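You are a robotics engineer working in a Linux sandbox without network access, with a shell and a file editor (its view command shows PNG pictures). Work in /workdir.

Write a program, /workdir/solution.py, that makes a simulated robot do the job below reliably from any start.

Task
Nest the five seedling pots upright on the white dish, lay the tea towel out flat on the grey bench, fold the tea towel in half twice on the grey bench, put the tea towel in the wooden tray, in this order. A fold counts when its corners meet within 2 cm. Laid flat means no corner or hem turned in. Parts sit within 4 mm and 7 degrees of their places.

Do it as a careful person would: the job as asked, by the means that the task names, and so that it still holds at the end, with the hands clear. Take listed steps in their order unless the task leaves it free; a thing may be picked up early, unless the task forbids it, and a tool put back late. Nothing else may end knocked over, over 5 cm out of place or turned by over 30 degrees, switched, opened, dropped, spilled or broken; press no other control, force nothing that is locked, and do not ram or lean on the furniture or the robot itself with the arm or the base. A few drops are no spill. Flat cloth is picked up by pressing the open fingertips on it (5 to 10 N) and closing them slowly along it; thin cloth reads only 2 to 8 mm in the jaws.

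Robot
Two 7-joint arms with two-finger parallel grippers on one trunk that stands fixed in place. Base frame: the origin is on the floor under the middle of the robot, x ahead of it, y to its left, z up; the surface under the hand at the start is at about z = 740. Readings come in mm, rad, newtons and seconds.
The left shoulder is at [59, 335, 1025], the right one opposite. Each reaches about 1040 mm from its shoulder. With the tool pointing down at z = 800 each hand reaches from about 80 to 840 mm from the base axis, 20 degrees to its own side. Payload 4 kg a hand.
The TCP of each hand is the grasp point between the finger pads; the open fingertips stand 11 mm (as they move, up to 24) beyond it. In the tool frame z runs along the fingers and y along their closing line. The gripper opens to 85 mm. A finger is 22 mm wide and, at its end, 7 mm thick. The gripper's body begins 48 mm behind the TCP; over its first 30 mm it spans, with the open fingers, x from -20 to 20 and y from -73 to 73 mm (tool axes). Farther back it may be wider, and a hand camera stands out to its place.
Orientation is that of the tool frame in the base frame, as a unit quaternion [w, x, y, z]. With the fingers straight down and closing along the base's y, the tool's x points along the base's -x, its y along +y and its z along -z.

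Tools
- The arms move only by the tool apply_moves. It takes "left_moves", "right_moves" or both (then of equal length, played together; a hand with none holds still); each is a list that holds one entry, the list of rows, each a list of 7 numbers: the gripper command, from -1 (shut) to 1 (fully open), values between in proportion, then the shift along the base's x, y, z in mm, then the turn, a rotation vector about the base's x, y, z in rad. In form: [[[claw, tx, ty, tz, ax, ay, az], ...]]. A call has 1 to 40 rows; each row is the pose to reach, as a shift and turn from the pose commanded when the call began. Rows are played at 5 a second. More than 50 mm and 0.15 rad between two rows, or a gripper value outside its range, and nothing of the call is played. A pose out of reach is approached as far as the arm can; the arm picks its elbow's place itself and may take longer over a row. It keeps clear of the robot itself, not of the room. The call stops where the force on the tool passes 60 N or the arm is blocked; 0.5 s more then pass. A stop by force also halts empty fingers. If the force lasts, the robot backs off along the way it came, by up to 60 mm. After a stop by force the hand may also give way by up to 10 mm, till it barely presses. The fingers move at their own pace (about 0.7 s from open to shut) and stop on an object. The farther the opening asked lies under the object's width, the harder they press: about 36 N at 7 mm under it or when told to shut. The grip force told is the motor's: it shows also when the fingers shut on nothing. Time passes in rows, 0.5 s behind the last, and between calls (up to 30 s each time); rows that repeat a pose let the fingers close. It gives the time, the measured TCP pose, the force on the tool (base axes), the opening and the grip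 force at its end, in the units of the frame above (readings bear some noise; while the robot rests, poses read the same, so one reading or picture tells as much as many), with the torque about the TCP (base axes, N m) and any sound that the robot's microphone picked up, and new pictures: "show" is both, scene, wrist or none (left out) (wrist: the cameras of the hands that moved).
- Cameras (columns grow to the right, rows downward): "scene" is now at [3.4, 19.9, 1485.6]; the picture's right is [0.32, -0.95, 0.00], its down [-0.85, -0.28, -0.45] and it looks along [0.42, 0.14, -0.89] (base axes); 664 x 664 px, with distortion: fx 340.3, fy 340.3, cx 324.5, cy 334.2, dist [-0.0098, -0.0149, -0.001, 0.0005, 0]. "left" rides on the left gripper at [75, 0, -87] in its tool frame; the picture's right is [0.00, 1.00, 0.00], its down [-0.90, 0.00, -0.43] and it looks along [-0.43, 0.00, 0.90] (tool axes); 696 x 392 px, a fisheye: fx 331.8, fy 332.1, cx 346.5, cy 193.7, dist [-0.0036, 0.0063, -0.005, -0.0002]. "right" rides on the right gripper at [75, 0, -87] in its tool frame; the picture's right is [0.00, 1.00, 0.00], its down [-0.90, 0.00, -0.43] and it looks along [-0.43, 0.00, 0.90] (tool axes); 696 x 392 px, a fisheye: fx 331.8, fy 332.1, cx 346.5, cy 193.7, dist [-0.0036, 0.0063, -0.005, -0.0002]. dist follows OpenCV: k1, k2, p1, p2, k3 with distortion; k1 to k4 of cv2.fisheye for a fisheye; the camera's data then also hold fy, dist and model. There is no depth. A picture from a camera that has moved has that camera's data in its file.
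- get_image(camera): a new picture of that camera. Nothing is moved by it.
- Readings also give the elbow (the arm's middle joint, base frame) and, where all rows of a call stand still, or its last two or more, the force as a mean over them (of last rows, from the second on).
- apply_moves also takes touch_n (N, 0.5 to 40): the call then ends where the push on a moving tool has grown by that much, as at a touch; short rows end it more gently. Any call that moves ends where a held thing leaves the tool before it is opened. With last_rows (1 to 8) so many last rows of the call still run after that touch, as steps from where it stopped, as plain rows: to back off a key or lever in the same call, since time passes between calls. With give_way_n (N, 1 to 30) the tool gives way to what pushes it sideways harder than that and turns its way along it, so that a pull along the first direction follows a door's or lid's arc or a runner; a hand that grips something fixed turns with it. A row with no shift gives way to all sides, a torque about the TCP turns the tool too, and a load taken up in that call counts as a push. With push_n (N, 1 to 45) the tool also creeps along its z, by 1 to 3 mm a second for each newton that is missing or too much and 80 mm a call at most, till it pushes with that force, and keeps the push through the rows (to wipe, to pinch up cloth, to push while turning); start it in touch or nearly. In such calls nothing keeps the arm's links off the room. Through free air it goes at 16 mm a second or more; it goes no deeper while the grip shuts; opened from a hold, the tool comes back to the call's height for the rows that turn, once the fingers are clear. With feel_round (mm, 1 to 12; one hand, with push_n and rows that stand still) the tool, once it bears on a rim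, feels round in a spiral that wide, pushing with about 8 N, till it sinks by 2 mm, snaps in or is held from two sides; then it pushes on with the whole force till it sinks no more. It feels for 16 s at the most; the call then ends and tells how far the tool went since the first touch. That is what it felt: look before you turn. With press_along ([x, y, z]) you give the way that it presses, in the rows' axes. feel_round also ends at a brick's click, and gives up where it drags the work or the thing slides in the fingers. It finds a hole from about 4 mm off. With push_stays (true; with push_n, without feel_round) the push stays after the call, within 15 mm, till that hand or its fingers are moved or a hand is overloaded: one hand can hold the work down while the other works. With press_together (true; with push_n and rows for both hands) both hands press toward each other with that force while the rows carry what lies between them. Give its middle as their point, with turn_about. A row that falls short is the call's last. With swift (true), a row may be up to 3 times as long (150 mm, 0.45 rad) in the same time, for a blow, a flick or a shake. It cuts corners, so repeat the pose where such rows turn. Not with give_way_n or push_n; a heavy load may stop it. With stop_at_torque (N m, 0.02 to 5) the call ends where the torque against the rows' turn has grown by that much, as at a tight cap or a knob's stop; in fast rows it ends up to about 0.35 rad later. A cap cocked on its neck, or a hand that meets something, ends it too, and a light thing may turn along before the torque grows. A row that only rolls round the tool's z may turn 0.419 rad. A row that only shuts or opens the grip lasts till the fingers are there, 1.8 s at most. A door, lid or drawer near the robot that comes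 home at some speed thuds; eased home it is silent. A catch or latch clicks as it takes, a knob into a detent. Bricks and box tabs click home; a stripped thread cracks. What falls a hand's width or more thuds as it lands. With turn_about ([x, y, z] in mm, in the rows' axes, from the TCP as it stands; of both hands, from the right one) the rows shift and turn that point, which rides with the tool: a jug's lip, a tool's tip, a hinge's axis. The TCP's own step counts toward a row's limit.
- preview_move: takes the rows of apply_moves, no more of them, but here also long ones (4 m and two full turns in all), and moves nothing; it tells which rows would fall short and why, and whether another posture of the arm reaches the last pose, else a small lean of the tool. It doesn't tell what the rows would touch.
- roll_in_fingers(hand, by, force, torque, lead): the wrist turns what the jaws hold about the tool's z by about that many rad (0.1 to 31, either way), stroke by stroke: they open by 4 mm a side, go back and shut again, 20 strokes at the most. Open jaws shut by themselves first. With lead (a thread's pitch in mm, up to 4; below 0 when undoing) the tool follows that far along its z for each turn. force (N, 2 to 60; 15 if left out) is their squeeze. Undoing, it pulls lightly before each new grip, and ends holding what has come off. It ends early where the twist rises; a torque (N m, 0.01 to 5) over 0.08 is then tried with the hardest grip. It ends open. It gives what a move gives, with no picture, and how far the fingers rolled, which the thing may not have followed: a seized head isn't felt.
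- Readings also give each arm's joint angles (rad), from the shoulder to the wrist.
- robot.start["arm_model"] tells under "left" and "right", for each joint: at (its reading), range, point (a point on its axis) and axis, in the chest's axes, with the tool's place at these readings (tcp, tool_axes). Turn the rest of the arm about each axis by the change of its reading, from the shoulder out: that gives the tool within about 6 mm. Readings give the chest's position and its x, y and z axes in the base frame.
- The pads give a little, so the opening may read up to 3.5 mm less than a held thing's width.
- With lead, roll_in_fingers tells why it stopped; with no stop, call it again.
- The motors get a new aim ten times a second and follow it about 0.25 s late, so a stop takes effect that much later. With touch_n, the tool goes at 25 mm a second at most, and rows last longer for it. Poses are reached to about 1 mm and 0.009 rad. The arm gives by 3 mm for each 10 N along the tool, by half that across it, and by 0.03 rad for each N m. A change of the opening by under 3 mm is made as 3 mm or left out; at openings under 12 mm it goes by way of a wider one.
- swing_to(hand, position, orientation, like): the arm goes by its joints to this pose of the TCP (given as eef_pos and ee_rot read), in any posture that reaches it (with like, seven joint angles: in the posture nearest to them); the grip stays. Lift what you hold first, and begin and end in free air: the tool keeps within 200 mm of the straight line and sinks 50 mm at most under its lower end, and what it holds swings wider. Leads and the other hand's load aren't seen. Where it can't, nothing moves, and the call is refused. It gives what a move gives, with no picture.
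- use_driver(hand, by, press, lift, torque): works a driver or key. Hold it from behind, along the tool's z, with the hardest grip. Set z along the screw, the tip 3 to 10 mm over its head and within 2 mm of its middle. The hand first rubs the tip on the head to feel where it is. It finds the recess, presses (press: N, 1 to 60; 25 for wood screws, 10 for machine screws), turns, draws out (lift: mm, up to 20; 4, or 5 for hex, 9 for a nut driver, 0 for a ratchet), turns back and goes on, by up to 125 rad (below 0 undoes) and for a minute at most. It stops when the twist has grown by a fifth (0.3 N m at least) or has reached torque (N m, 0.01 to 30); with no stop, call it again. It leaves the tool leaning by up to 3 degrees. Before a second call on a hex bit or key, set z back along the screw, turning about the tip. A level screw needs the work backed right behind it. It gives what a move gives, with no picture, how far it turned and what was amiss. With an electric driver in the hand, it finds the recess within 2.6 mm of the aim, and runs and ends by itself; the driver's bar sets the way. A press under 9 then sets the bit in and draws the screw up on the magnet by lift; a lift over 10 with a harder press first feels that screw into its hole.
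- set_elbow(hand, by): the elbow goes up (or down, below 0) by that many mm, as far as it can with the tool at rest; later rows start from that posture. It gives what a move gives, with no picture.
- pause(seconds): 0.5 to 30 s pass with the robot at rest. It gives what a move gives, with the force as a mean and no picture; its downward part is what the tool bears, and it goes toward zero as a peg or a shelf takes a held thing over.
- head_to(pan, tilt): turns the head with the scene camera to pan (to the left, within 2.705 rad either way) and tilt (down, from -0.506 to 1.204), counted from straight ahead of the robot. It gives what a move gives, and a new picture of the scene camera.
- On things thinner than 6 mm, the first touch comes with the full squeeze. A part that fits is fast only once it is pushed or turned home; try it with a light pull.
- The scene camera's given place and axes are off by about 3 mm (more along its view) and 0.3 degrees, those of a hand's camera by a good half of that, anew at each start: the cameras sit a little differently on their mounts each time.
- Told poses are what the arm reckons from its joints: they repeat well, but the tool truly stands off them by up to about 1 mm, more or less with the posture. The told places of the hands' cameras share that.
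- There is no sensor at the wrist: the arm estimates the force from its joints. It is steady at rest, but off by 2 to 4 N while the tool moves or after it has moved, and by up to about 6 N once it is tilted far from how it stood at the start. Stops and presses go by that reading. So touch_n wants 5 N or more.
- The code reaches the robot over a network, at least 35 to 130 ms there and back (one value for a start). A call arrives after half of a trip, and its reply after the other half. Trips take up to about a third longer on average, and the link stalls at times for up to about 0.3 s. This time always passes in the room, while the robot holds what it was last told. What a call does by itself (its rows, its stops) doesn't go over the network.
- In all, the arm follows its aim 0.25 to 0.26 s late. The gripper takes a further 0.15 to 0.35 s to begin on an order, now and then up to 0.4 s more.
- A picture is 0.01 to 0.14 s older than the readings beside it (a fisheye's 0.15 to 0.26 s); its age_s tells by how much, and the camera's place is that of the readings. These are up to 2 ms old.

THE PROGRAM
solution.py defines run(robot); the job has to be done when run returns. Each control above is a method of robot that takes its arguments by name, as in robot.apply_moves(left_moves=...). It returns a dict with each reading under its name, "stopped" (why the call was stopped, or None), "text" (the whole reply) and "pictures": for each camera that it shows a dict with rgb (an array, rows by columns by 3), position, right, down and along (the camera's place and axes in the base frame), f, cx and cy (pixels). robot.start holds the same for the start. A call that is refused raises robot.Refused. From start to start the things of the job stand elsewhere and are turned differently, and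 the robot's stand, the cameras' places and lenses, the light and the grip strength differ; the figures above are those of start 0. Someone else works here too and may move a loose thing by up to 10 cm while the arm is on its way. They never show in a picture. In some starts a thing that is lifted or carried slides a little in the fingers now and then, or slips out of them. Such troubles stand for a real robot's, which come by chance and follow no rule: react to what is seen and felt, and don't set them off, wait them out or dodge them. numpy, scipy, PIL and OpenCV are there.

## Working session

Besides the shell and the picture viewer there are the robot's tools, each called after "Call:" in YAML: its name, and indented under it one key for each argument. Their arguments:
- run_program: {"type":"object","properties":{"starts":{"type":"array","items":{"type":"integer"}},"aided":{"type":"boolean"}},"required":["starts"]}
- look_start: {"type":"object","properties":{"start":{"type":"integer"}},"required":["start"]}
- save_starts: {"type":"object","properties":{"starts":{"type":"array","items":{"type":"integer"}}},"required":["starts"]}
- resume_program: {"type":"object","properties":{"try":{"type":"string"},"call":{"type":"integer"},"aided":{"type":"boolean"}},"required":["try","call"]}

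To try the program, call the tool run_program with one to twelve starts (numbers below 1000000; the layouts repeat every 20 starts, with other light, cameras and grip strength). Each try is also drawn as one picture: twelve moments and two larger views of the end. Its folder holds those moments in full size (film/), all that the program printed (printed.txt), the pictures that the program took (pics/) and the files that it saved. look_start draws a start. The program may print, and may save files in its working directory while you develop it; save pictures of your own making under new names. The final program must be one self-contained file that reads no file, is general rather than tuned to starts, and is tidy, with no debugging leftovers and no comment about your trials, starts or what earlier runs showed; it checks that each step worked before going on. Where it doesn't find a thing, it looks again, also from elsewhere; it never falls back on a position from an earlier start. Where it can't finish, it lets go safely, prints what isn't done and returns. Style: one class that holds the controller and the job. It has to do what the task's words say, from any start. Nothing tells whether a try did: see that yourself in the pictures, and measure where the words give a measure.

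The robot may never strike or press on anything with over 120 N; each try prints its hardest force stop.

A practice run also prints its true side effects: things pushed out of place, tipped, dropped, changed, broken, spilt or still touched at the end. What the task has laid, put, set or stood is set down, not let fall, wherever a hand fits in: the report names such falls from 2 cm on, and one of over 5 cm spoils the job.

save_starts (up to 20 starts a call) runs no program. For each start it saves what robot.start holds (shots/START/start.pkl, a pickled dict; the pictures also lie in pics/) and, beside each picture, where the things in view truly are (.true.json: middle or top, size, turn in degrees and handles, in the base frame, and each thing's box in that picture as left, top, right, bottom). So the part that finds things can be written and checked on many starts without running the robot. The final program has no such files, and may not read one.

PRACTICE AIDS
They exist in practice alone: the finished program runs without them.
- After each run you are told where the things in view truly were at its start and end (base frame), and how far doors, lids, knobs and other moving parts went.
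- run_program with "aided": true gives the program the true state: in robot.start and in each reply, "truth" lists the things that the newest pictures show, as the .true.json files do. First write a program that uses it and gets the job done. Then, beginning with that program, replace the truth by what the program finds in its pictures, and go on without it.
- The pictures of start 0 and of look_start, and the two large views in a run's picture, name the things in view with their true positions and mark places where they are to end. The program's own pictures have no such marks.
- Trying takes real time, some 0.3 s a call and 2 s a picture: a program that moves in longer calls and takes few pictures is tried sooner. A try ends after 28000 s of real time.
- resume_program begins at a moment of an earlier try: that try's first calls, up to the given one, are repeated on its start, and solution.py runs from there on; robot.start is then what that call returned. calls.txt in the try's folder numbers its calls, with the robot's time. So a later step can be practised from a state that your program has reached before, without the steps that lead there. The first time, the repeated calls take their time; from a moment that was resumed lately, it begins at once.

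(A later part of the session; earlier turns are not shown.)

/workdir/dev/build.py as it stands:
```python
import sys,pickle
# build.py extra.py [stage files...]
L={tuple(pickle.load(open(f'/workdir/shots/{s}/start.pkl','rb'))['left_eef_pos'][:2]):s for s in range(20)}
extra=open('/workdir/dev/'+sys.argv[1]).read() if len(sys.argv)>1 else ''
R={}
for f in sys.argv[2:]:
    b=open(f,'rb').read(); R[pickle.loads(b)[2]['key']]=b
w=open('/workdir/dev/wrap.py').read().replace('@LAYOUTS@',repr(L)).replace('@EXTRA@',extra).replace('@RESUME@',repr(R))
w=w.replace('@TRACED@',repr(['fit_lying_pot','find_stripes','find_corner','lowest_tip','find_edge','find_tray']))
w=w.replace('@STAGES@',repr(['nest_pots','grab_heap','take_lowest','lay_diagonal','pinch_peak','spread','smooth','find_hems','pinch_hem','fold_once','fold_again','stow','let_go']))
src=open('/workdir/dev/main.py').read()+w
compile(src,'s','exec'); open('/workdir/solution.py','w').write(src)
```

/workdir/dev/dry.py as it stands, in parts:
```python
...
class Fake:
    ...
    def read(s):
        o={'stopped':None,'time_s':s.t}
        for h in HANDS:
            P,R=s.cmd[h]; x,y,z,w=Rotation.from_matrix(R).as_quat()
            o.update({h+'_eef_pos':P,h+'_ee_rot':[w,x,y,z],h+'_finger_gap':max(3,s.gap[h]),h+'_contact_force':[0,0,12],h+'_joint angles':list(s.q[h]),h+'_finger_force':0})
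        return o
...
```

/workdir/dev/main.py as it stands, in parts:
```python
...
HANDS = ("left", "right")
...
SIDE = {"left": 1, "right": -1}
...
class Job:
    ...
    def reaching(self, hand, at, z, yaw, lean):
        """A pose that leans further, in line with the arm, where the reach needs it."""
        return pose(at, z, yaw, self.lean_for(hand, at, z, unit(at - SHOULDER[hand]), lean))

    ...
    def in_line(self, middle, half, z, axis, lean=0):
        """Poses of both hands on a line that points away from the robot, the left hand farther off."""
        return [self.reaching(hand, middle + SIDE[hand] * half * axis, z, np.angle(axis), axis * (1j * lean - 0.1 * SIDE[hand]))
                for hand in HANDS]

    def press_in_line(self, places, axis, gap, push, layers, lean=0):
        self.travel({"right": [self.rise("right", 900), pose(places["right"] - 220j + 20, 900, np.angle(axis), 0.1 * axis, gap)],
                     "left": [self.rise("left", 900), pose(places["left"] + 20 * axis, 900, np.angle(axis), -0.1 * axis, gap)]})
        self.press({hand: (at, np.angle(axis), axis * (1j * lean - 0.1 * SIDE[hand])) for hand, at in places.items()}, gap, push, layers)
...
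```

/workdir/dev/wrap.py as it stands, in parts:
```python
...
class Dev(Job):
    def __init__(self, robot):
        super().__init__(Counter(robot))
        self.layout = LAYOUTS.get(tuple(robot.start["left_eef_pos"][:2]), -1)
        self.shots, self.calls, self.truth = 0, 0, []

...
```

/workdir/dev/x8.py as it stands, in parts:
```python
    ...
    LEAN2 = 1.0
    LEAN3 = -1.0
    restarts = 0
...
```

```bash
cd /workdir; for L in -0.5 -0.75 -1.0; do sed "s/LEAN3 = -1.0/LEAN3 = $L/" dev/x8.py > dev/x8t$L.py; (python dev/dry.py x8t$L.py 4 11 14 16 19 3 2>&1 | grep -E "time|stow|Error|Trouble" | grep -v "back/camera" > /tmp/dry$L.txt) & done; wait; for L in -0.5 -0.75 -1.0; do echo LEAN $L; cat /tmp/dry$L.txt; done; rm dev/x8t*; sed -n 1005,1022p dev/main.py
```

```text
LEAN -0.5
4 time 291
    ('stow', 1013, 'clash fore/fore') 17.55
    ('stow', 1017, 'clash fore/fore') 14.53
11 time 292
    ('stow', 1013, 'clash fore/fore') 45.01
    ('stow', 1013, 'clash fore/wrist') 44.16
    ('stow', 1017, 'clash fore/fore') 40.94
14 time 290
    ('stow', 1013, 'clash fore/fore') 31.24
    ('stow', 1013, 'clash fore/wrist') 31.75
    ('stow', 1017, 'clash fore/fore') 30.84
16 time 290
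    ('stow', 1013, 'clash fore/fore') 40.45
    ('stow', 1013, 'clash fore/wrist') 40.93
    ('stow', 1017, 'clash fore/wrist') 39.81
    ('stow', 1017, 'clash fore/fore') 38.75
19 time 292
    ('stow', 1013, 'clash fore/fore') 28.8
    ('stow', 1017, 'clash fore/fore') 26.05
3 time 290
LEAN -0.75
4 time 292
    ('stow', 1013, 'clash fore/fore') 10.86
    ('stow', 1017, 'clash fore/fore') 1.23
11 time 292
    ('stow', 1013, 'clash fore/fore') 47.2
    ('stow', 1017, 'clash fore/fore') 36.37
14 time 290
    ('stow', 1013, 'clash fore/fore') 33.47
    ('stow', 1013, 'clash fore/wrist') 31.44
    ('stow', 1017, 'clash fore/fore') 22.55
16 time 290
    ('stow', 1013, 'clash fore/fore') 42.43
    ('stow', 1013, 'clash fore/wrist') 42.88
    ('stow', 1017, 'clash fore/fore') 37.01
19 time 292
    ('stow', 1013, 'clash fore/fore') 32.18
    ('stow', 1013, 'clash fore/wrist') 30.33
    ('stow', 1017, 'clash fore/fore') 27.93
    ('stow', 1017, 'clash fore/wrist') 16.73
3 time 290
LEAN -1.0
4 time 292
    ('stow', 1013, 'clash fore/wrist') -16.1
    ('stow', 1013, 'clash fore/fore') 15.41
    ('stow', 1017, 'clash fore/fore') -17.56
11 time 292
    ('stow', 1013, 'clash fore/fore') 42.4
    ('stow', 1013, 'clash fore/wrist') 36.24
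    ('stow', 1013, 'right short') 4.35
    ('stow', 1017, 'right short') 5.45
    ('stow', 1017, 'clash fore/fore') 30.37
14 time 291
    ('stow', 1013, 'clash fore/fore') 37.86
    ('stow', 1013, 'right short') 9.53
    ('stow', 1017, 'right short') 6.27
    ('stow', 1017, 'clash fore/fore') 1.26
16 time 290
    ('stow', 1013, 'clash fore/fore') 45.26
    ('stow', 1013, 'clash fore/wrist') 37.75
    ('stow', 1017, 'right short') 4.17
    ('stow', 1017, 'clash fore/fore') 33.37
    ('stow', 1017, 'clash fore/wrist') 32.16
19 time 292
    ('stow', 1013, 'clash fore/fore') 31.64
    ('stow', 1017, 'clash fore/fore') 17.17
3 time 291
        One finger of each hand holds the cloth down, and the other sweeps the crease up to it.
        """
        gap, push, half = 64, 8, 96
        at = crease + 1j * axis * (gap - 9)
        self.press_in_line({hand: at + axis * (half * SIDE[hand] - 0.5j * gap) for hand in HANDS}, axis, gap, push, 2, 0.07)
        self.shut_slowly(gap, push, 1j * axis)
        centre, along, *_ = self.tray
        lean = self.LEAN3
        self.carry_pairs([self.in_line(at + 1j * axis * y, half, z, axis) for y, z in ((10, 780), (50, 860), (0, 915))]
                         + [self.in_line(centre + 100j * along, half, 915, along, 0.4 * lean),
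                            self.in_line(centre + 97j * along, half, 900, along, lean)], step=20, hold=3)
        way = [(93, 872, lean), (62, 845, lean), (25, 812, 0.9 * lean), (-18, 775, 0.5 * lean), (-42, 757, 0.1 * lean)]
        self.carry_pairs([self.in_line(centre + 1j * along * y, half, z, along, lean) for y, z, lean in way], step=12, hold=2)
        self.move({hand: [pose(self.place(hand) - 0.5j * along * gap, gap=gap) for gap in (14, 24, 34, 44, 54)] for hand in HANDS}, hold=3)
        self.leave_line(0)
        self.travel({"left": [pose(self.place("left") + 250j + 30, 930)]})
        self.park("left")
```

```bash
cd /workdir; python - <<'EOF'
p='/workdir/dev/main.py'; s=open(p).read()
def rep(a,b):
    global s
    assert s.count(a)==1,(s.count(a),a)
    s=s.replace(a,b)
rep('''        """Poses of both hands on a line that points away from the robot, the left hand farther off."""
        return [self.reaching(hand, middle + SIDE[hand] * half * axis, z, np.angle(axis), axis * (1j * lean - 0.1 * SIDE[hand]))
                for hand in HANDS]
''','''        """Poses of both hands on a line that points away from the robot, the left hand farther off.

        The right hand does not lean back under the left arm.
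        """
        leans = {"left": 1j * lean - 0.1, "right": 1j * max(lean, 0) + 0.1}
        return [self.reaching(hand, middle + SIDE[hand] * half * axis, z, np.angle(axis), axis * leans[hand]) for hand in HANDS]
''')
open(p,'w').write(s)
EOF
for g in "4 11" "14 16" "19 3" "8 9" "1 12"; do (python dev/dry.py x8.py $g 2>&1 | grep -E "time|stow|Error|Trouble" > "/tmp/dry_$g.txt") & done; wait; cat /tmp/dry_*.txt; rm /tmp/dry_*
```

```text
1 time 290
12 time 290
14 time 291
    ('stow', 1020, 'clash back/camera') -18.77
    ('stow', 1021, 'clash back/camera') -18.79
16 time 290
    ('stow', 1020, 'clash back/camera') -11.92
    ('stow', 1021, 'clash back/camera') -11.92
19 time 292
    ('stow', 1020, 'clash back/camera') -9.77
    ('stow', 1021, 'clash back/camera') -7.77
3 time 291
4 time 292
    ('stow', 1020, 'clash back/camera') -12.0
    ('stow', 1021, 'clash back/camera') -11.9
11 time 292
    ('stow', 1020, 'clash back/camera') -17.66
    ('stow', 1021, 'clash back/camera') -17.68
8 time 291
    ('stow', 1016, 'clash upper/fore') -2.11
9 time 291
    ('stow', 1020, 'clash back/camera') -17.47
    ('stow', 1021, 'clash back/camera') -16.33
```

```bash
cd /workdir; sed -i 's/self.layout = LAYOUTS.get(tuple(robot.start\["left_eef_pos"\]\[:2\]), -1)/self.layout = LAYOUTS[min(LAYOUTS, key=lambda k: abs(np.array(k) - robot.start["left_eef_pos"][:2]).sum())]/' dev/wrap.py; grep -n "self.layout" dev/wrap.py; sed -i 's/ORDER = .*/ORDER = [0, 2, 3, 4, 9, 10, 12, 13, 14, 17, 1, 5, 8, 11, 15, 19, 6, 7, 16, 18]/' dev/x8.py; python dev/build.py x8.py
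```

```text
69:        self.layout = LAYOUTS[min(LAYOUTS, key=lambda k: abs(np.array(k) - robot.start["left_eef_pos"][:2]).sum())]
```

Call:
run_program:
  starts: [20,22,23,24,29,30,32,33,34,37,21,25]
  aided: true

```text
start 20: the program ran to its end; ended at 595 s after 309 calls; force stops 0; side effects: none; picture: runs/020_start20/film.png
truly, at the start (base frame, mm): white dish middle [507.0, 508.0, 746.0], turned -81.0 degrees; seedling pot middle [267.0, 610.0, 768.0], turned -66.0 degrees; seedling pot middle [284.0, 511.0, 768.0], turned -86.0 degrees; seedling pot middle [355.0, 600.0, 768.0], turned -85.0 degrees; seedling pot middle [400.0, 497.0, 768.0], turned -69.0 degrees; seedling pot middle [490.0, 595.0, 768.0], turned -90.0 degrees; tea towel middle [448.0, 157.0, 766.0], its own corners [[466.0, 305.0, 741.0], [388.0, 157.0, 743.0], [527.0, 68.0, 741.0], [435.0, 153.0, 816.0]], 20% lying open; grey bench top [580.0, 180.0, 740.0], turned 90.0 degrees; linen tray top [392.0, -193.0, 746.0], turned -81.0 degrees; wooden tray middle [392.0, -193.0, 755.0], turned -81.0 degrees
truly, at the end (base frame, mm): white dish middle [507.0, 508.0, 746.0], turned -81.0 degrees; seedling pot middle [267.0, 610.0, 768.0], turned -66.0 degrees; seedling pot middle [316.0, 551.0, 764.0], turned -76.0 degrees; seedling pot middle [355.0, 600.0, 768.0], turned -85.0 degrees; seedling pot middle [400.0, 497.0, 768.0], turned -69.0 degrees; seedling pot middle [490.0, 595.0, 768.0], turned -90.0 degrees; tea towel middle [347.0, -174.0, 758.0], its own corners [[495.0, -93.0, 753.0], [350.0, -56.0, 793.0], [342.0, -81.0, 741.0], [494.0, -97.0, 747.0]], 32% lying open; grey bench top [580.0, 180.0, 740.0], turned 90.0 degrees; linen tray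 top [392.0, -193.0, 746.0], turned -81.0 degrees
Starting the towel again: the towel's second corner does not show

start 22: the program ran to its end; ended at 309 s after 169 calls; force stops 0; side effects: none; picture: runs/020_start22/film.png
truly, at the start (base frame, mm): white dish middle [516.0, 462.0, 746.0], turned -72.0 degrees; seedling pot middle [278.0, 589.0, 768.0], turned -87.0 degrees; seedling pot middle [291.0, 503.0, 768.0], turned -110.0 degrees; seedling pot middle [407.0, 607.0, 768.0], turned -84.0 degrees; seedling pot middle [382.0, 470.0, 768.0], turned -76.0 degrees; seedling pot middle [490.0, 595.0, 768.0], turned -90.0 degrees; tea towel middle [448.0, 157.0, 766.0], its own corners [[466.0, 305.0, 741.0], [388.0, 157.0, 743.0], [527.0, 68.0, 741.0], [435.0, 153.0, 816.0]], 20% lying open; grey bench top [580.0, 180.0, 740.0], turned 90.0 degrees; linen tray top [477.0, -170.0, 746.0], turned -72.0 degrees; wooden tray middle [477.0, -170.0, 755.0], turned -72.0 degrees
truly, at the end (base frame, mm): white dish middle [516.0, 462.0, 746.0], turned -72.0 degrees; seedling pot middle [278.0, 589.0, 768.0], turned -87.0 degrees; seedling pot middle [318.0, 523.0, 768.0], turned -106.0 degrees; seedling pot middle [407.0, 607.0, 768.0], turned -84.0 degrees; seedling pot middle [382.0, 470.0, 768.0], turned -76.0 degrees; seedling pot middle [490.0, 595.0, 768.0], turned -90.0 degrees; tea towel middle [415.0, -161.0, 760.0], its own corners [[380.0, -70.0, 762.0], [511.0, -43.0, 769.0], [563.0, -61.0, 747.0], [331.0, -78.0, 744.0]], 33% lying open; grey bench top [580.0, 180.0, 740.0], turned 90.0 degrees; linen tray top [477.0, -170.0, 746.0], turned -72.0 degrees

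start 23: the program ran to its end; ended at 525 s after 289 calls; force stops 0; side effects: none; picture: runs/020_start23/film.png
truly, at the start (base frame, mm): white dish middle [514.0, 488.0, 746.0], turned -100.0 degrees; seedling pot middle [300.0, 631.0, 768.0], turned -81.0 degrees; seedling pot middle [278.0, 513.0, 768.0], turned -97.0 degrees; seedling pot middle [401.0, 613.0, 768.0], turned -110.0 degrees; seedling pot middle [380.0, 501.0, 768.0], turned -79.0 degrees; seedling pot middle [483.0, 583.0, 768.0], turned -88.0 degrees; tea towel middle [448.0, 157.0, 766.0], its own corners [[466.0, 305.0, 741.0], [388.0, 157.0, 743.0], [527.0, 68.0, 741.0], [435.0, 153.0, 816.0]], 20% lying open; grey bench top [580.0, 180.0, 740.0], turned 90.0 degrees; linen tray top [470.0, -206.0, 746.0], turned -68.0 degrees; wooden tray middle [470.0, -206.0, 755.0], turned -68.0 degrees
truly, at the end (base frame, mm): white dish middle [514.0, 488.0, 746.0], turned -100.0 degrees; seedling pot middle [300.0, 631.0, 768.0], turned -81.0 degrees; seedling pot middle [285.0, 553.0, 764.0], turned -24.0 degrees; seedling pot middle [401.0, 613.0, 768.0], turned -110.0 degrees; seedling pot middle [380.0, 501.0, 768.0], turned -79.0 degrees; seedling pot middle [483.0, 583.0, 768.0], turned -88.0 degrees; tea towel middle [430.0, -191.0, 759.0], its own corners [[345.0, -57.0, 758.0], [559.0, -91.0, 747.0], [556.0, -91.0, 748.0], [388.0, -66.0, 747.0]], 31% lying open; grey bench top [580.0, 180.0, 740.0], turned 90.0 degrees; linen tray top [470.0, -206.0, 746.0], turned -68.0 degrees; wooden tray middle [470.0, -206.0, 755.0], turned -68.0 degrees
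Starting the towel again: what the hand held slipped out
Starting the towel again: the towel's second corner does not show

start 24: the program ran to its end; ended at 386 s after 200 calls; force stops 0; side effects: none; picture: runs/020_start24/film.png
truly, at the start (base frame, mm): white dish middle [510.0, 474.0, 746.0], turned -116.0 degrees; seedling pot middle [275.0, 618.0, 768.0], turned -79.0 degrees; seedling pot middle [281.0, 508.0, 768.0], turned -96.0 degrees; seedling pot middle [380.0, 598.0, 768.0], turned -64.0 degrees; seedling pot middle [407.0, 503.0, 768.0], turned -88.0 degrees; seedling pot middle [480.0, 590.0, 768.0], turned -127.0 degrees; tea towel middle [448.0, 157.0, 766.0], its own corners [[466.0, 305.0, 741.0], [388.0, 157.0, 743.0], [527.0, 68.0, 741.0], [435.0, 153.0, 816.0]], 20% lying open; grey bench top [580.0, 180.0, 740.0], turned 90.0 degrees; linen tray top [414.0, -221.0, 746.0], turned -112.0 degrees; wooden tray middle [414.0, -221.0, 755.0], turned -112.0 degrees
truly, at the end (base frame, mm): white dish middle [510.0, 474.0, 746.0], turned -116.0 degrees; seedling pot middle [275.0, 618.0, 768.0], turned -79.0 degrees; seedling pot middle [306.0, 543.0, 768.0], turned -98.0 degrees; seedling pot middle [380.0, 598.0, 768.0], turned -64.0 degrees; seedling pot middle [407.0, 503.0, 768.0], turned -88.0 degrees; seedling pot middle [480.0, 590.0, 768.0], turned -127.0 degrees; tea towel middle [505.0, 204.0, 763.0], its own corners [[445.0, 204.0, 788.0], [605.0, 250.0, 741.0], [487.0, 229.0, 741.0], [543.0, 255.0, 741.0]], 17% lying open; grey bench top [580.0, 180.0, 740.0], turned 90.0 degrees; linen tray top [414.0, -221.0, 746.0], turned -112.0 degrees; wooden tray middle [414.0, -221.0, 755.0], turned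 -112.0 degrees
Starting the towel again: the towel slipped out
Starting the towel again: the towel's second corner does not show
   job.work()
    ~~~~~~~~^^
  File "solution.py", line 1073, in work
    self.handle_towel()
    ~~~~~~~~~~~~~~~~~^^
  File "solution.py", line 1066, in handle_towel
    self.let_go()
    ~~~~~~~~~~~^^
  File "solution.py", line 1209, in let_go
    raise RuntimeError("enough")
RuntimeError: enough

start 29: the program ran to its end; ended at 297 s after 178 calls; force stops 0; side effects: none; picture: runs/020_start29/film.png
truly, at the start (base frame, mm): white dish middle [508.0, 472.0, 746.0], turned -96.0 degrees; seedling pot middle [273.0, 582.0, 768.0], turned -109.0 degrees; seedling pot middle [290.0, 500.0, 768.0], turned -90.0 degrees; seedling pot middle [376.0, 601.0, 768.0], turned -86.0 degrees; seedling pot middle [377.0, 475.0, 768.0], turned -80.0 degrees; seedling pot middle [480.0, 598.0, 768.0], turned -95.0 degrees; tea towel middle [448.0, 157.0, 766.0], its own corners [[466.0, 305.0, 741.0], [388.0, 156.0, 743.0], [527.0, 67.0, 741.0], [435.0, 152.0, 816.0]], 20% lying open; grey bench top [580.0, 180.0, 740.0], turned 90.0 degrees; linen tray top [414.0, -227.0, 746.0], turned -103.0 degrees; wooden tray middle [414.0, -227.0, 755.0], turned -103.0 degrees
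truly, at the end (base frame, mm): white dish middle [508.0, 472.0, 746.0], turned -96.0 degrees; seedling pot middle [273.0, 582.0, 768.0], turned -109.0 degrees; seedling pot middle [310.0, 508.0, 764.0], turned -72.0 degrees; seedling pot middle [376.0, 601.0, 768.0], turned -86.0 degrees; seedling pot middle [377.0, 475.0, 768.0], turned -80.0 degrees; seedling pot middle [480.0, 598.0, 768.0], turned -95.0 degrees; tea towel middle [508.0, 180.0, 765.0], its own corners [[364.0, 156.0, 755.0], [501.0, 89.0, 742.0], [530.0, 210.0, 741.0], [516.0, 157.0, 765.0]], 16% lying open; grey bench top [580.0, 180.0, 740.0], turned 90.0 degrees; linen tray top [414.0, -227.0, 746.0], turned -103.0 degrees; wooden tray middle [414.0, -227.0, 755.0], turned -103.0 degrees
Starting the towel again: what the hand held slipped out
   job.work()
    ~~~~~~~~^^
  File "solution.py", line 1073, in work
    self.handle_towel()
    ~~~~~~~~~~~~~~~~~^^
  File "solution.py", line 1066, in handle_towel
    self.let_go()
    ~~~~~~~~~~~^^
  File "solution.py", line 1209, in let_go
    raise RuntimeError("enough")
RuntimeError: enough

start 30: the program ran to its end; ended at 373 s after 201 calls; force stops 0; side effects: none; picture: runs/020_start30/film.png
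truly, at the start (base frame, mm): white dish middle [512.0, 497.0, 746.0], turned -107.0 degrees; seedling pot middle [298.0, 580.0, 768.0], turned -74.0 degrees; seedling pot middle [281.0, 494.0, 768.0], turned -89.0 degrees; seedling pot middle [401.0, 599.0, 768.0], turned -96.0 degrees; seedling pot middle [391.0, 511.0, 768.0], turned -80.0 degrees; seedling pot middle [490.0, 595.0, 768.0], turned -90.0 degrees; tea towel middle [448.0, 157.0, 766.0], its own corners [[466.0, 305.0, 741.0], [388.0, 156.0, 743.0], [527.0, 67.0, 741.0], [435.0, 152.0, 816.0]], 20% lying open; grey bench top [580.0, 180.0, 740.0], turned 90.0 degrees; linen tray top [406.0, -212.0, 746.0], turned -87.0 degrees; wooden tray middle [406.0, -212.0, 755.0], turned -87.0 degrees
truly, at the end (base frame, mm): white dish middle [512.0, 497.0, 746.0], turned -107.0 degrees; seedling pot middle [302.0, 588.0, 768.0], turned -68.0 degrees; seedling pot middle [318.0, 544.0, 764.0], turned -61.0 degrees; seedling pot middle [401.0, 599.0, 768.0], turned -96.0 degrees; seedling pot middle [391.0, 511.0, 768.0], turned -80.0 degrees; seedling pot middle [490.0, 595.0, 768.0], turned -90.0 degrees; tea towel middle [482.0, 210.0, 763.0], its own corners [[492.0, 199.0, 760.0], [496.0, 191.0, 741.0], [464.0, 220.0, 745.0], [379.0, 197.0, 816.0]], 15% lying open; grey bench top [580.0, 180.0, 740.0], turned 90.0 degrees; linen tray top [406.0, -212.0, 746.0], turned -87.0 degrees; wooden tray middle [406.0, -212.0, 755.0], turned -87.0 degrees
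Starting the towel again: the towel's second corner does not show
Starting the towel again: the towel's second corner does not show
   job.work()
    ~~~~~~~~^^
  File "solution.py", line 1073, in work
    self.handle_towel()
    ~~~~~~~~~~~~~~~~~^^
  File "solution.py", line 1066, in handle_towel
    self.let_go()
    ~~~~~~~~~~~^^
  File "solution.py", line 1209, in let_go
    raise RuntimeError("enough")
RuntimeError: enough

start 32: the program ran to its end; ended at 286 s after 149 calls; force stops 0; side effects: none; picture: runs/020_start32/film.png
truly, at the start (base frame, mm): white dish middle [508.0, 472.0, 746.0], turned -90.0 degrees; seedling pot middle [308.0, 633.0, 768.0], turned -78.0 degrees; seedling pot middle [280.0, 522.0, 768.0], turned -65.0 degrees; seedling pot middle [401.0, 580.0, 768.0], turned -93.0 degrees; seedling pot middle [406.0, 486.0, 768.0], turned -83.0 degrees; seedling pot middle [492.0, 583.0, 768.0], turned -102.0 degrees; tea towel middle [448.0, 157.0, 766.0], its own corners [[466.0, 305.0, 741.0], [388.0, 156.0, 743.0], [527.0, 67.0, 741.0], [435.0, 152.0, 816.0]], 20% lying open; grey bench top [580.0, 180.0, 740.0], turned 90.0 degrees; linen tray top [489.0, -127.0, 746.0], turned -79.0 degrees; wooden tray middle [489.0, -127.0, 755.0], turned -79.0 degrees
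truly, at the end (base frame, mm): white dish middle [508.0, 472.0, 746.0], turned -90.0 degrees; seedling pot middle [308.0, 633.0, 768.0], turned -78.0 degrees; seedling pot middle [290.0, 539.0, 768.0], turned -42.0 degrees; seedling pot middle [401.0, 580.0, 768.0], turned -93.0 degrees; seedling pot middle [406.0, 486.0, 768.0], turned -83.0 degrees; seedling pot middle [492.0, 583.0, 768.0], turned -102.0 degrees; tea towel middle [475.0, 239.0, 761.0], its own corners [[502.0, 283.0, 746.0], [420.0, 224.0, 742.0], [377.0, 192.0, 741.0], [584.0, 276.0, 743.0]], 20% lying open; grey bench top [580.0, 180.0, 740.0], turned 90.0 degrees; linen tray top [489.0, -127.0, 746.0], turned -79.0 degrees
Starting the towel again: what the hand held slipped out
   job.work()
    ~~~~~~~~^^
  File "solution.py", line 1073, in work
    self.handle_towel()
    ~~~~~~~~~~~~~~~~~^^
  File "solution.py", line 1066, in handle_towel
    self.let_go()
    ~~~~~~~~~~~^^
  File "solution.py", line 1209, in let_go
    raise RuntimeError("enough")
RuntimeError: enough

start 33: the program ran to its end; ended at 302 s after 168 calls; force stops 0; side effects: none; picture: runs/020_start33/film.png
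truly, at the start (base frame, mm): white dish middle [507.0, 463.0, 746.0], turned -71.0 degrees; seedling pot middle [268.0, 620.0, 768.0], turned -99.0 degrees; seedling pot middle [285.0, 520.0, 768.0], turned -97.0 degrees; seedling pot middle [380.0, 618.0, 768.0], turned -111.0 degrees; seedling pot middle [387.0, 501.0, 768.0], turned -69.0 degrees; seedling pot middle [483.0, 595.0, 768.0], turned -84.0 degrees; tea towel middle [448.0, 157.0, 766.0], its own corners [[466.0, 305.0, 741.0], [388.0, 156.0, 743.0], [527.0, 67.0, 741.0], [435.0, 152.0, 816.0]], 20% lying open; grey bench top [580.0, 180.0, 740.0], turned 90.0 degrees; linen tray top [454.0, -138.0, 746.0], turned -74.0 degrees; wooden tray middle [454.0, -138.0, 755.0], turned -74.0 degrees
truly, at the end (base frame, mm): white dish middle [507.0, 463.0, 746.0], turned -71.0 degrees; seedling pot middle [268.0, 620.0, 768.0], turned -99.0 degrees; seedling pot middle [292.0, 531.0, 768.0], turned -80.0 degrees; seedling pot middle [380.0, 618.0, 768.0], turned -111.0 degrees; seedling pot middle [387.0, 501.0, 768.0], turned -69.0 degrees; seedling pot middle [483.0, 595.0, 768.0], turned -84.0 degrees; tea towel middle [410.0, -125.0, 755.0], its own corners [[403.0, 6.0, 746.0], [522.0, -17.0, 748.0], [529.0, -25.0, 749.0], [380.0, 3.0, 748.0]], 31% lying open; grey bench top [580.0, 180.0, 740.0], turned 90.0 degrees; linen tray top [454.0, -138.0, 746.0], turned -74.0 degrees

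start 34: the program ran to its end; ended at 311 s after 153 calls; force stops 0; side effects: none; picture: runs/020_start34/film.png
truly, at the start (base frame, mm): white dish middle [504.0, 429.0, 746.0], turned -94.0 degrees; seedling pot middle [267.0, 541.0, 768.0], turned -121.0 degrees; seedling pot middle [292.0, 450.0, 768.0], turned -83.0 degrees; seedling pot middle [394.0, 567.0, 768.0], turned -93.0 degrees; seedling pot middle [405.0, 480.0, 768.0], turned -63.0 degrees; seedling pot middle [490.0, 545.0, 768.0], turned -90.0 degrees; tea towel middle [448.0, 107.0, 766.0], its own corners [[466.0, 255.0, 741.0], [388.0, 106.0, 743.0], [527.0, 17.0, 741.0], [435.0, 102.0, 816.0]], 20% lying open; grey bench top [580.0, 130.0, 740.0], turned 90.0 degrees; linen tray top [415.0, -197.0, 746.0], turned -116.0 degrees; wooden tray middle [415.0, -197.0, 755.0], turned -116.0 degrees
truly, at the end (base frame, mm): white dish middle [504.0, 429.0, 746.0], turned -94.0 degrees; seedling pot middle [267.0, 541.0, 768.0], turned -121.0 degrees; seedling pot middle [298.0, 455.0, 768.0], turned -85.0 degrees; seedling pot middle [394.0, 567.0, 768.0], turned -93.0 degrees; seedling pot middle [405.0, 480.0, 768.0], turned -63.0 degrees; seedling pot middle [490.0, 545.0, 768.0], turned -90.0 degrees; tea towel middle [501.0, 159.0, 760.0], its own corners [[431.0, 183.0, 744.0], [524.0, 96.0, 741.0], [596.0, 176.0, 741.0], [358.0, 183.0, 742.0]], 19% lying open; grey bench top [580.0, 130.0, 740.0], turned 90.0 degrees; linen tray top [415.0, -197.0, 746.0], turned -116.0 degrees
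Starting the towel again: what the hand held slipped out
   job.work()
    ~~~~~~~~^^
  File "solution.py", line 1073, in work
    self.handle_towel()
    ~~~~~~~~~~~~~~~~~^^
  File "solution.py", line 1066, in handle_towel
    self.let_go()
    ~~~~~~~~~~~^^
  File "solution.py", line 1209, in let_go
    raise RuntimeError("enough")
RuntimeError: enough

start 37: the program ran to its end; ended at 430 s after 223 calls; force stops 0; side effects: none; picture: runs/020_start37/film.png
truly, at the start (base frame, mm): white dish middle [510.0, 482.0, 746.0], turned -95.0 degrees; seedling pot middle [271.0, 582.0, 768.0], turned -69.0 degrees; seedling pot middle [290.0, 492.0, 768.0], turned -88.0 degrees; seedling pot middle [398.0, 606.0, 768.0], turned -83.0 degrees; seedling pot middle [413.0, 498.0, 768.0], turned -93.0 degrees; seedling pot middle [491.0, 592.0, 768.0], turned -74.0 degrees; tea towel middle [448.0, 157.0, 766.0], its own corners [[466.0, 305.0, 741.0], [388.0, 157.0, 743.0], [527.0, 68.0, 741.0], [435.0, 153.0, 816.0]], 20% lying open; grey bench top [580.0, 180.0, 740.0], turned 90.0 degrees; linen tray top [408.0, -139.0, 746.0], turned -92.0 degrees; wooden tray middle [408.0, -139.0, 755.0], turned -92.0 degrees
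truly, at the end (base frame, mm): white dish middle [510.0, 482.0, 746.0], turned -95.0 degrees; seedling pot middle [271.0, 582.0, 768.0], turned -69.0 degrees; seedling pot middle [320.0, 503.0, 764.0], turned -89.0 degrees; seedling pot middle [398.0, 606.0, 768.0], turned -83.0 degrees; seedling pot middle [413.0, 498.0, 768.0], turned -93.0 degrees; seedling pot middle [491.0, 592.0, 768.0], turned -74.0 degrees; tea towel middle [475.0, 219.0, 761.0], its own corners [[521.0, 233.0, 748.0], [499.0, 238.0, 741.0], [474.0, 117.0, 742.0], [417.0, 178.0, 766.0]], 17% lying open; grey bench top [580.0, 180.0, 740.0], turned 90.0 degrees; linen tray top [408.0, -139.0, 746.0], turned -92.0 degrees
Starting the towel again: the towel's second corner does not show
Starting the towel again: the towel slipped out
   job.work()
    ~~~~~~~~^^
  File "solution.py", line 1073, in work
    self.handle_towel()
    ~~~~~~~~~~~~~~~~~^^
  File "solution.py", line 1066, in handle_towel
    self.let_go()
    ~~~~~~~~~~~^^
  File "solution.py", line 1209, in let_go
    raise RuntimeError("enough")
RuntimeError: enough

start 21: the program ran to its end; ended at 582 s after 307 calls; force stops 0; side effects: none; picture: runs/020_start21/film.png
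truly, at the start (base frame, mm): white dish middle [506.0, 419.0, 746.0], turned -80.0 degrees; seedling pot middle [268.0, 535.0, 768.0], turned -103.0 degrees; seedling pot middle [279.0, 438.0, 768.0], turned -97.0 degrees; seedling pot middle [386.0, 573.0, 768.0], turned -80.0 degrees; seedling pot middle [390.0, 477.0, 768.0], turned -77.0 degrees; seedling pot middle [491.0, 543.0, 768.0], turned -118.0 degrees; tea towel middle [448.0, 107.0, 766.0], its own corners [[466.0, 255.0, 741.0], [388.0, 107.0, 743.0], [527.0, 18.0, 741.0], [435.0, 103.0, 816.0]], 20% lying open; grey bench top [580.0, 130.0, 740.0], turned 90.0 degrees; linen tray top [488.0, -188.0, 746.0], turned -71.0 degrees; wooden tray middle [488.0, -188.0, 755.0], turned -71.0 degrees; yellow t-shirt middle [808.0, 25.0, 772.0], its own corners (two of the hem, then the upper outer ends) [[729.0, 20.0, 741.0], [801.0, 29.0, 741.0], [857.0, -74.0, 741.0], [753.0, 101.0, 741.0]], the middle of its top edge [892.0, 2.0, 745.0], 20% lying open
truly, at the end (base frame, mm): white dish middle [506.0, 419.0, 746.0], turned -80.0 degrees; seedling pot middle [268.0, 535.0, 768.0], turned -103.0 degrees; seedling pot middle [320.0, 451.0, 764.0], turned -78.0 degrees; seedling pot middle [386.0, 573.0, 768.0], turned -80.0 degrees; seedling pot middle [390.0, 477.0, 768.0], turned -77.0 degrees; seedling pot middle [491.0, 543.0, 768.0], turned -118.0 degrees; tea towel middle [458.0, -182.0, 757.0], its own corners [[580.0, -82.0, 750.0], [404.0, -53.0, 754.0], [450.0, -40.0, 773.0], [583.0, -87.0, 747.0]], 31% lying open; grey bench top [580.0, 130.0, 740.0], turned 90.0 degrees; linen tray top [488.0, -189.0, 746.0], turned -71.0 degrees
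Starting the towel again: the towel's second corner does not show

start 25: the program ran to its end; ended at 558 s after 277 calls; force stops 0; side effects: none; picture: runs/020_start25/film.png
truly, at the start (base frame, mm): white dish middle [511.0, 482.0, 746.0], turned -87.0 degrees; seedling pot middle [256.0, 610.0, 768.0], turned -114.0 degrees; seedling pot middle [295.0, 487.0, 768.0], turned -73.0 degrees; seedling pot middle [370.0, 604.0, 768.0], turned -112.0 degrees; seedling pot middle [393.0, 500.0, 768.0], turned -87.0 degrees; seedling pot middle [485.0, 598.0, 768.0], turned -94.0 degrees; tea towel middle [448.0, 157.0, 766.0], its own corners [[466.0, 305.0, 741.0], [388.0, 156.0, 743.0], [527.0, 67.0, 741.0], [435.0, 152.0, 816.0]], 20% lying open; grey bench top [580.0, 180.0, 740.0], turned 90.0 degrees; linen tray top [456.0, -225.0, 746.0], turned -89.0 degrees; wooden tray middle [456.0, -225.0, 755.0], turned -89.0 degrees
truly, at the end (base frame, mm): white dish middle [511.0, 482.0, 746.0], turned -87.0 degrees; seedling pot middle [256.0, 610.0, 768.0], turned -114.0 degrees; seedling pot middle [314.0, 490.0, 764.0], turned -117.0 degrees; seedling pot middle [370.0, 604.0, 768.0], turned -112.0 degrees; seedling pot middle [393.0, 500.0, 768.0], turned -87.0 degrees; seedling pot middle [485.0, 598.0, 768.0], turned -94.0 degrees; tea towel middle [406.0, -186.0, 760.0], its own corners [[425.0, -96.0, 744.0], [502.0, -107.0, 776.0], [569.0, -140.0, 747.0], [391.0, -37.0, 741.0]], 32% lying open; grey bench top [580.0, 180.0, 740.0], turned 90.0 degrees; linen tray top [456.0, -225.0, 746.0], turned -89.0 degrees; wooden tray middle [456.0, -225.0, 755.0], turned -89.0 degrees
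```

```bash
cd /workdir; grep -E "^RES|^SHUT|^CHECK False|== let_go|== spread|TROUBLE" runs/020_start*/log.txt | cut -c6-220
```

```text
020_start20/log.txt:== let_go <run_path>.Trouble: the towel's second corner does not show
020_start20/log.txt:== spread(True) after call 157
020_start20/log.txt:== spread(False) after call 186
020_start20/log.txt:== spread(False) after call 215
020_start20/log.txt:CHECK False the first fold is not in the middle quality 0.86 end 516.6+48.7j first 527.5+60.0j reach ((-0.50, -3.50))
020_start20/log.txt:CHECK False the corners of the first fold do not meet quality 0.86 end 516.6+48.7j first 527.5+60.0j reach ((-0.50, -3.50), (19.5, 5.50))
020_start20/log.txt:RES1 white False (75.0+43.0j, 6.0+42.0j) top (522.0+59.0j, 534.0+394.0j) pinch off 20.2
020_start20/log.txt:SHUT 44 12 3.2 3.5 moved (-20.0, -19.0, 5.00, 20.0)
020_start20/log.txt:CHECK False the corners of the second fold do not meet quality 0.94 end 524.7+275.5j left (32.5, 4.50) right (-1.50, 1.50)
020_start20/log.txt:RES2 44 1.0 spread 209.7 (0.0+0.0j, -100.0+8.0j, -193.0-82.0j, -14.0-12.0j) z [758. 754. 741. 758.] corner 117.0+80.2j crease 1.0-84.7j <-0.5
020_start20/log.txt:SHUT 64 8 7.5 7.2 moved (6.00, 5.00, 3.00, 5.00)
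020_start20/log.txt:CHECK False the corners of the second fold do not meet quality 0.68 end 540.1-84.9j left (32.5, -0.50) right (-1.50, 1.50)
020_start20/log.txt:RES3 44 1.0 spread 153.5 (0.0+0.0j, -136.7+60.9j, -148.8+37.6j, -1.7-3.8j) z [753. 793. 741. 747.] corner 117.7+76.1j crease 46.2-88.4j <-1.7
020_start21/log.txt:== let_go <run_path>.Trouble: the towel's second corner does not show
020_start21/log.txt:== spread(True) after call 155
020_start21/log.txt:== spread(False) after call 184
020_start21/log.txt:== spread(False) after call 212
020_start21/log.txt:RES1 white False (1.0+11.0j, 3.0+6.0j) top (533.0+29.0j, 535.0+370.0j) pinch off -1.05
020_start21/log.txt:SHUT 44 7 5.5 4.1 moved (-17.0, -8.00, 12.0, 15.0)
020_start21/log.txt:CHECK False the corners of the second fold do not meet quality 0.96 end 529.7+243.9j left (45.5, 5.50) right (0.50, 0.50)
020_start21/log.txt:RES2 44 1.0 spread 175.3 (0.0+0.0j, -157.0+78.0j, -83.0+0.0j, -7.0-8.0j) z [742. 741. 741. 741.] corner 129.0+84.1j crease 2.9-85.7j <-0.4
020_start21/log.txt:SHUT 64 8 9.3 3.5 moved (1.00, 6.00, -3.00, -1.00)
020_start21/log.txt:CHECK False the corners of the second fold do not meet quality 0.89 end 574.3-86.8j left (45.5, 2.50) right (-6.50, 4.50)
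020_start21/log.txt:RES3 44 1.0 spread 182.2 (0.0+0.0j, -156.6+85.4j, -108.9+82.5j, 1.2-5.7j) z [750. 754. 773. 747.] corner 124.9+73.2j crease -3.3-91.2j <-5.9
020_start22/log.txt:== spread(True) after call 74
020_start22/log.txt:RES1 white True (8.0-9.0j, 56.0+31.0j) top (536.0+60.0j, 533.0+405.0j) pinch off 8.50
020_start22/log.txt:SHUT 36 7 2.4 2.1 moved (-16.0, -5.00, 9.00, 19.0)
020_start22/log.txt:CHECK False the corners of the second fold do not meet quality 0.92 end 487.6+286.0j left (45.5, 3.50) right (-0.50, 2.50)
020_start22/log.txt:RES2 36 1.0 spread 199.4 (0.0+0.0j, -194.0+46.0j, -156.0-71.0j, -5.0-1.0j) z [743. 741. 741. 741.] corner 118.0+84.0j crease 3.7-87.6j <0.7
020_start22/log.txt:SHUT 64 8 11.9 4.5 moved (-3.00, -3.00, 1.00, 5.00)
020_start22/log.txt:CHECK False the towel's top layer is out of shape quality 0.59 end 568.3-56.2j
020_start22/log.txt:CHECK False the corners of the second fold do not meet quality 0.59 end 568.3-56.2j left (33.5, 1.50) right (-15.5, -23.5)
020_start22/log.txt:RES3 36 1.0 spread 232.6 (0.0+0.0j, -225.9+55.5j, -176.8+48.0j, -43.9+33.2j) z [747. 744. 762. 769.] corner 114.0+75.4j crease 49.3-71.7j <6.1
020_start23/log.txt:TROUBLE hand_over_754 what the hand held slipped out stopped in row 17 (right hand): the held thing left the tool; the commanded pose is now the measured one
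020_start23/log.txt:== let_go <run_path>.Trouble: what the hand held slipped out
020_start23/log.txt:== let_go <run_path>.Trouble: the towel's second corner does not show
020_start23/log.txt:== spread(True) after call 195
020_start23/log.txt:RES1 white True (2.0+6.0j, 1.0+6.0j) top (536.0+62.0j, 535.0+409.0j) pinch off -1.50
020_start23/log.txt:SHUT 44 7 4.0 4.0 moved (-19.0, -9.00, 9.00, 18.0)
020_start23/log.txt:CHECK False the corners of the second fold do not meet quality 0.91 end 492.3+278.8j left (31.5, 45.5) right (1.50, -0.50)
020_start23/log.txt:RES2 44 1.0 spread 107.2 (0.0+0.0j, -86.0+64.0j, -77.0-41.0j, -9.0-1.0j) z [741. 741. 741. 741.] corner 124.0+86.2j crease 2.9-88.3j <0.7
020_start23/log.txt:SHUT 64 8 4.4 3.6 moved (-2.00, 1.00, -1.00, -2.00)
020_start23/log.txt:CHECK False the corners of the second fold do not meet quality 0.74 end 518.4-104.3j left (45.5, 36.5) right (-1.50, -3.50)
020_start23/log.txt:RES3 44 1.0 spread 216.7 (0.0+0.0j, -147.0+85.1j, -183.7+109.3j, 2.8-1.1j) z [748. 747. 758. 747.] corner 125.2+71.1j crease -1.7-86.8j <-2.0
020_start24/log.txt:== spread(True) after call 82
020_start24/log.txt:== spread(False) after call 110
020_start24/log.txt:== let_go <run_path>.Trouble: the towel slipped out
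020_start24/log.txt:== let_go <run_path>.Trouble: the towel's second corner does not show
020_start25/log.txt:== spread(True) after call 100
020_start25/log.txt:== spread(False) after call 129
020_start25/log.txt:== spread(False) after call 157
020_start25/log.txt:== spread(False) after call 185
020_start25/log.txt:RES1 white True (1.0+4.0j, 2.0+3.0j) top (535.0+59.0j, 535.0+405.0j) pinch off 0.25
020_start25/log.txt:SHUT 36 7 2.0 2.0 moved (-19.0, -12.0, 18.0, 18.0)
020_start25/log.txt:CHECK False the corners of the second fold do not meet quality 0.90 end 497.9+278.6j left (45.5, 45.5) right (1.50, 1.50)
020_start25/log.txt:RES2 36 1.0 spread 177.9 (0.0+0.0j, -142.0+98.0j, -129.0-64.0j, 3.0-5.0j) z [742. 744. 741. 741.] corner 124.0+85.8j crease 6.0-87.9j <-0.9
020_start25/log.txt:SHUT 64 8 12.8 3.6 moved (4.00, -2.00, -1.00, 7.00)
020_start25/log.txt:CHECK False the corners of the second fold do not meet quality 0.77 end 530.0-138.9j left (45.5, 39.5) right (-4.50, -14.5)
020_start25/log.txt:RES3 36 1.0 spread 205.7 (0.0+0.0j, -176.1+106.2j, -143.2+46.6j, -66.4+34.2j) z [747. 741. 744. 776.] corner 118.7+72.4j crease -3.7-79.4j <2.1
020_start29/log.txt:== spread(True) after call 138
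020_start29/log.txt:== spread(False) after call 168
020_start29/log.txt:TROUBLE hang_816 what the hand held slipped out stopped in row 3 (left hand): the held thing left the tool; the commanded pose is now the measured one
020_start29/log.txt:== let_go <run_path>.Trouble: what the hand held slipped out
020_start30/log.txt:== let_go <run_path>.Trouble: the towel's second corner does not show
020_start30/log.txt:== let_go <run_path>.Trouble: the towel's second corner does not show
020_start32/log.txt:== spread(True) after call 106
020_start32/log.txt:== spread(False) after call 135
020_start32/log.txt:TROUBLE hang_819 what the hand held slipped out stopped in row 7 (left hand): the held thing left the tool; the commanded pose is now the measured one
020_start32/log.txt:== let_go <run_path>.Trouble: what the hand held slipped out
020_start33/log.txt:== spread(True) after call 75
020_start33/log.txt:RES1 white True (4.0+5.0j, 2.0+13.0j) top (535.0+61.0j, 534.0+409.0j) pinch off 0.00
020_start33/log.txt:SHUT 44 7 2.1 4.8 moved (-21.0, -10.0, 10.0, 24.0)
020_start33/log.txt:CHECK False the corners of the second fold do not meet quality 0.87 end 500.2+274.3j left (38.5, 32.5) right (0.50, -0.50)
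020_start33/log.txt:RES2 44 1.0 spread 138.0 (0.0+0.0j, -127.0+54.0j, -80.0-22.0j, -11.0+2.0j) z [741. 741. 741. 742.] corner 128.0+82.8j crease 7.9-90.4j <-0.7
020_start33/log.txt:SHUT 64 8 6.5 6.1 moved (11.0, 7.00, 16.0, 19.0)
020_start33/log.txt:CHECK False the corners of the second fold do not meet quality 0.67 end 534.2-17.1j left (45.5, 3.50) right (0.50, -0.50)
020_start33/log.txt:RES3 44 1.0 spread 151.6 (0.0+0.0j, -135.1+68.8j, -112.2+65.2j, -4.5+9.6j) z [749. 748. 746. 748.] corner 113.1+83.1j crease 43.9-78.0j <1.4
020_start34/log.txt:== spread(True) after call 83
020_start34/log.txt:== spread(False) after call 112
020_start34/log.txt:== spread(False) after call 141
020_start34/log.txt:TROUBLE hang_819 what the hand held slipped out stopped in row 11 (right hand): the held thing left the tool; the commanded pose is now the measured one
020_start34/log.txt:== let_go <run_path>.Trouble: what the hand held slipped out
020_start37/log.txt:== let_go <run_path>.Trouble: the towel's second corner does not show
020_start37/log.txt:== spread(True) after call 181
020_start37/log.txt:== spread(False) after call 212
020_start37/log.txt:== let_go <run_path>.Trouble: the towel slipped out
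```

```bash
cd /workdir; cat dev/both.py; python dev/both.py /tmp/a.png 6 150 800 2.0 'find_hems' runs/020_start2[0-5] runs/020_start29 runs/020_start3[2-7] 2>&1 | tail -3; python -c "
from PIL import Image; print(Image.open('/tmp/a.png').size)"
```

```text
"""both.py out cols x0 x1 px stage-regex runs... : merged top view of the left+right pictures that follow each stage mark"""
import sys,pickle,os,re; sys.path.insert(0,'dev')
import numpy as np, cv2
from main import *
out,cols=sys.argv[1],int(sys.argv[2]); x0,x1,px=map(float,sys.argv[3:6]); rx=sys.argv[6]
ims=[]
for run in sys.argv[7:]:
    L=open(run+'/log.txt').read().splitlines()
    for i,l in enumerate(L):
        if re.match('== '+rx,l):
            names=[]
            for m in L[i+1:]:
                if m.startswith('=='): break
                k=re.match(r'\s+(s\d+_\w+_(left|right))',m)
                if k: names.append(k[1])
            if len(names)<2: continue
            ds=[pickle.load(open(f'{run}/{n}.pkl','rb')) for n in names[:2]]
            yc=np.mean([d['pic']['position'][1] for d in ds])
            y0,y1=yc-220,yc+220
            cells=grid(x0,x1,y0,y1,px)[::-1,::-1]
            v=[]
            for d in ds:
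                pic=dict(d['pic']); pic['c']=pic['rgb'].astype(np.float32)
                v.append(np.nan_to_num(sample(pic,'c',level(742)(cells))))
            im=np.clip(np.where((cells.imag>yc)[...,None],v[0],v[1])*1.15,0,255).astype(np.uint8)[:,:,::-1].copy()
            for t in ds[0]['truth']:
                if t['name']=='tea towel':
                    for k,c in enumerate(t['own_corners']):
                        p=(int((y1-c[1])/px),int((x1-c[0])/px)); cv2.circle(im,p,2,(0,0,255),-1)
            cv2.putText(im,run.split('start')[1]+' '+names[0][:4],(4,14),0,0.5,(0,120,0),2); ims.append(im)
while len(ims)%cols: ims.append(ims[0]*0)
cv2.imwrite(out,np.vstack([np.hstack(ims[i:i+cols]) for i in range(0,len(ims),cols)]))
print(len(ims))
24
(1326, 1304)
```

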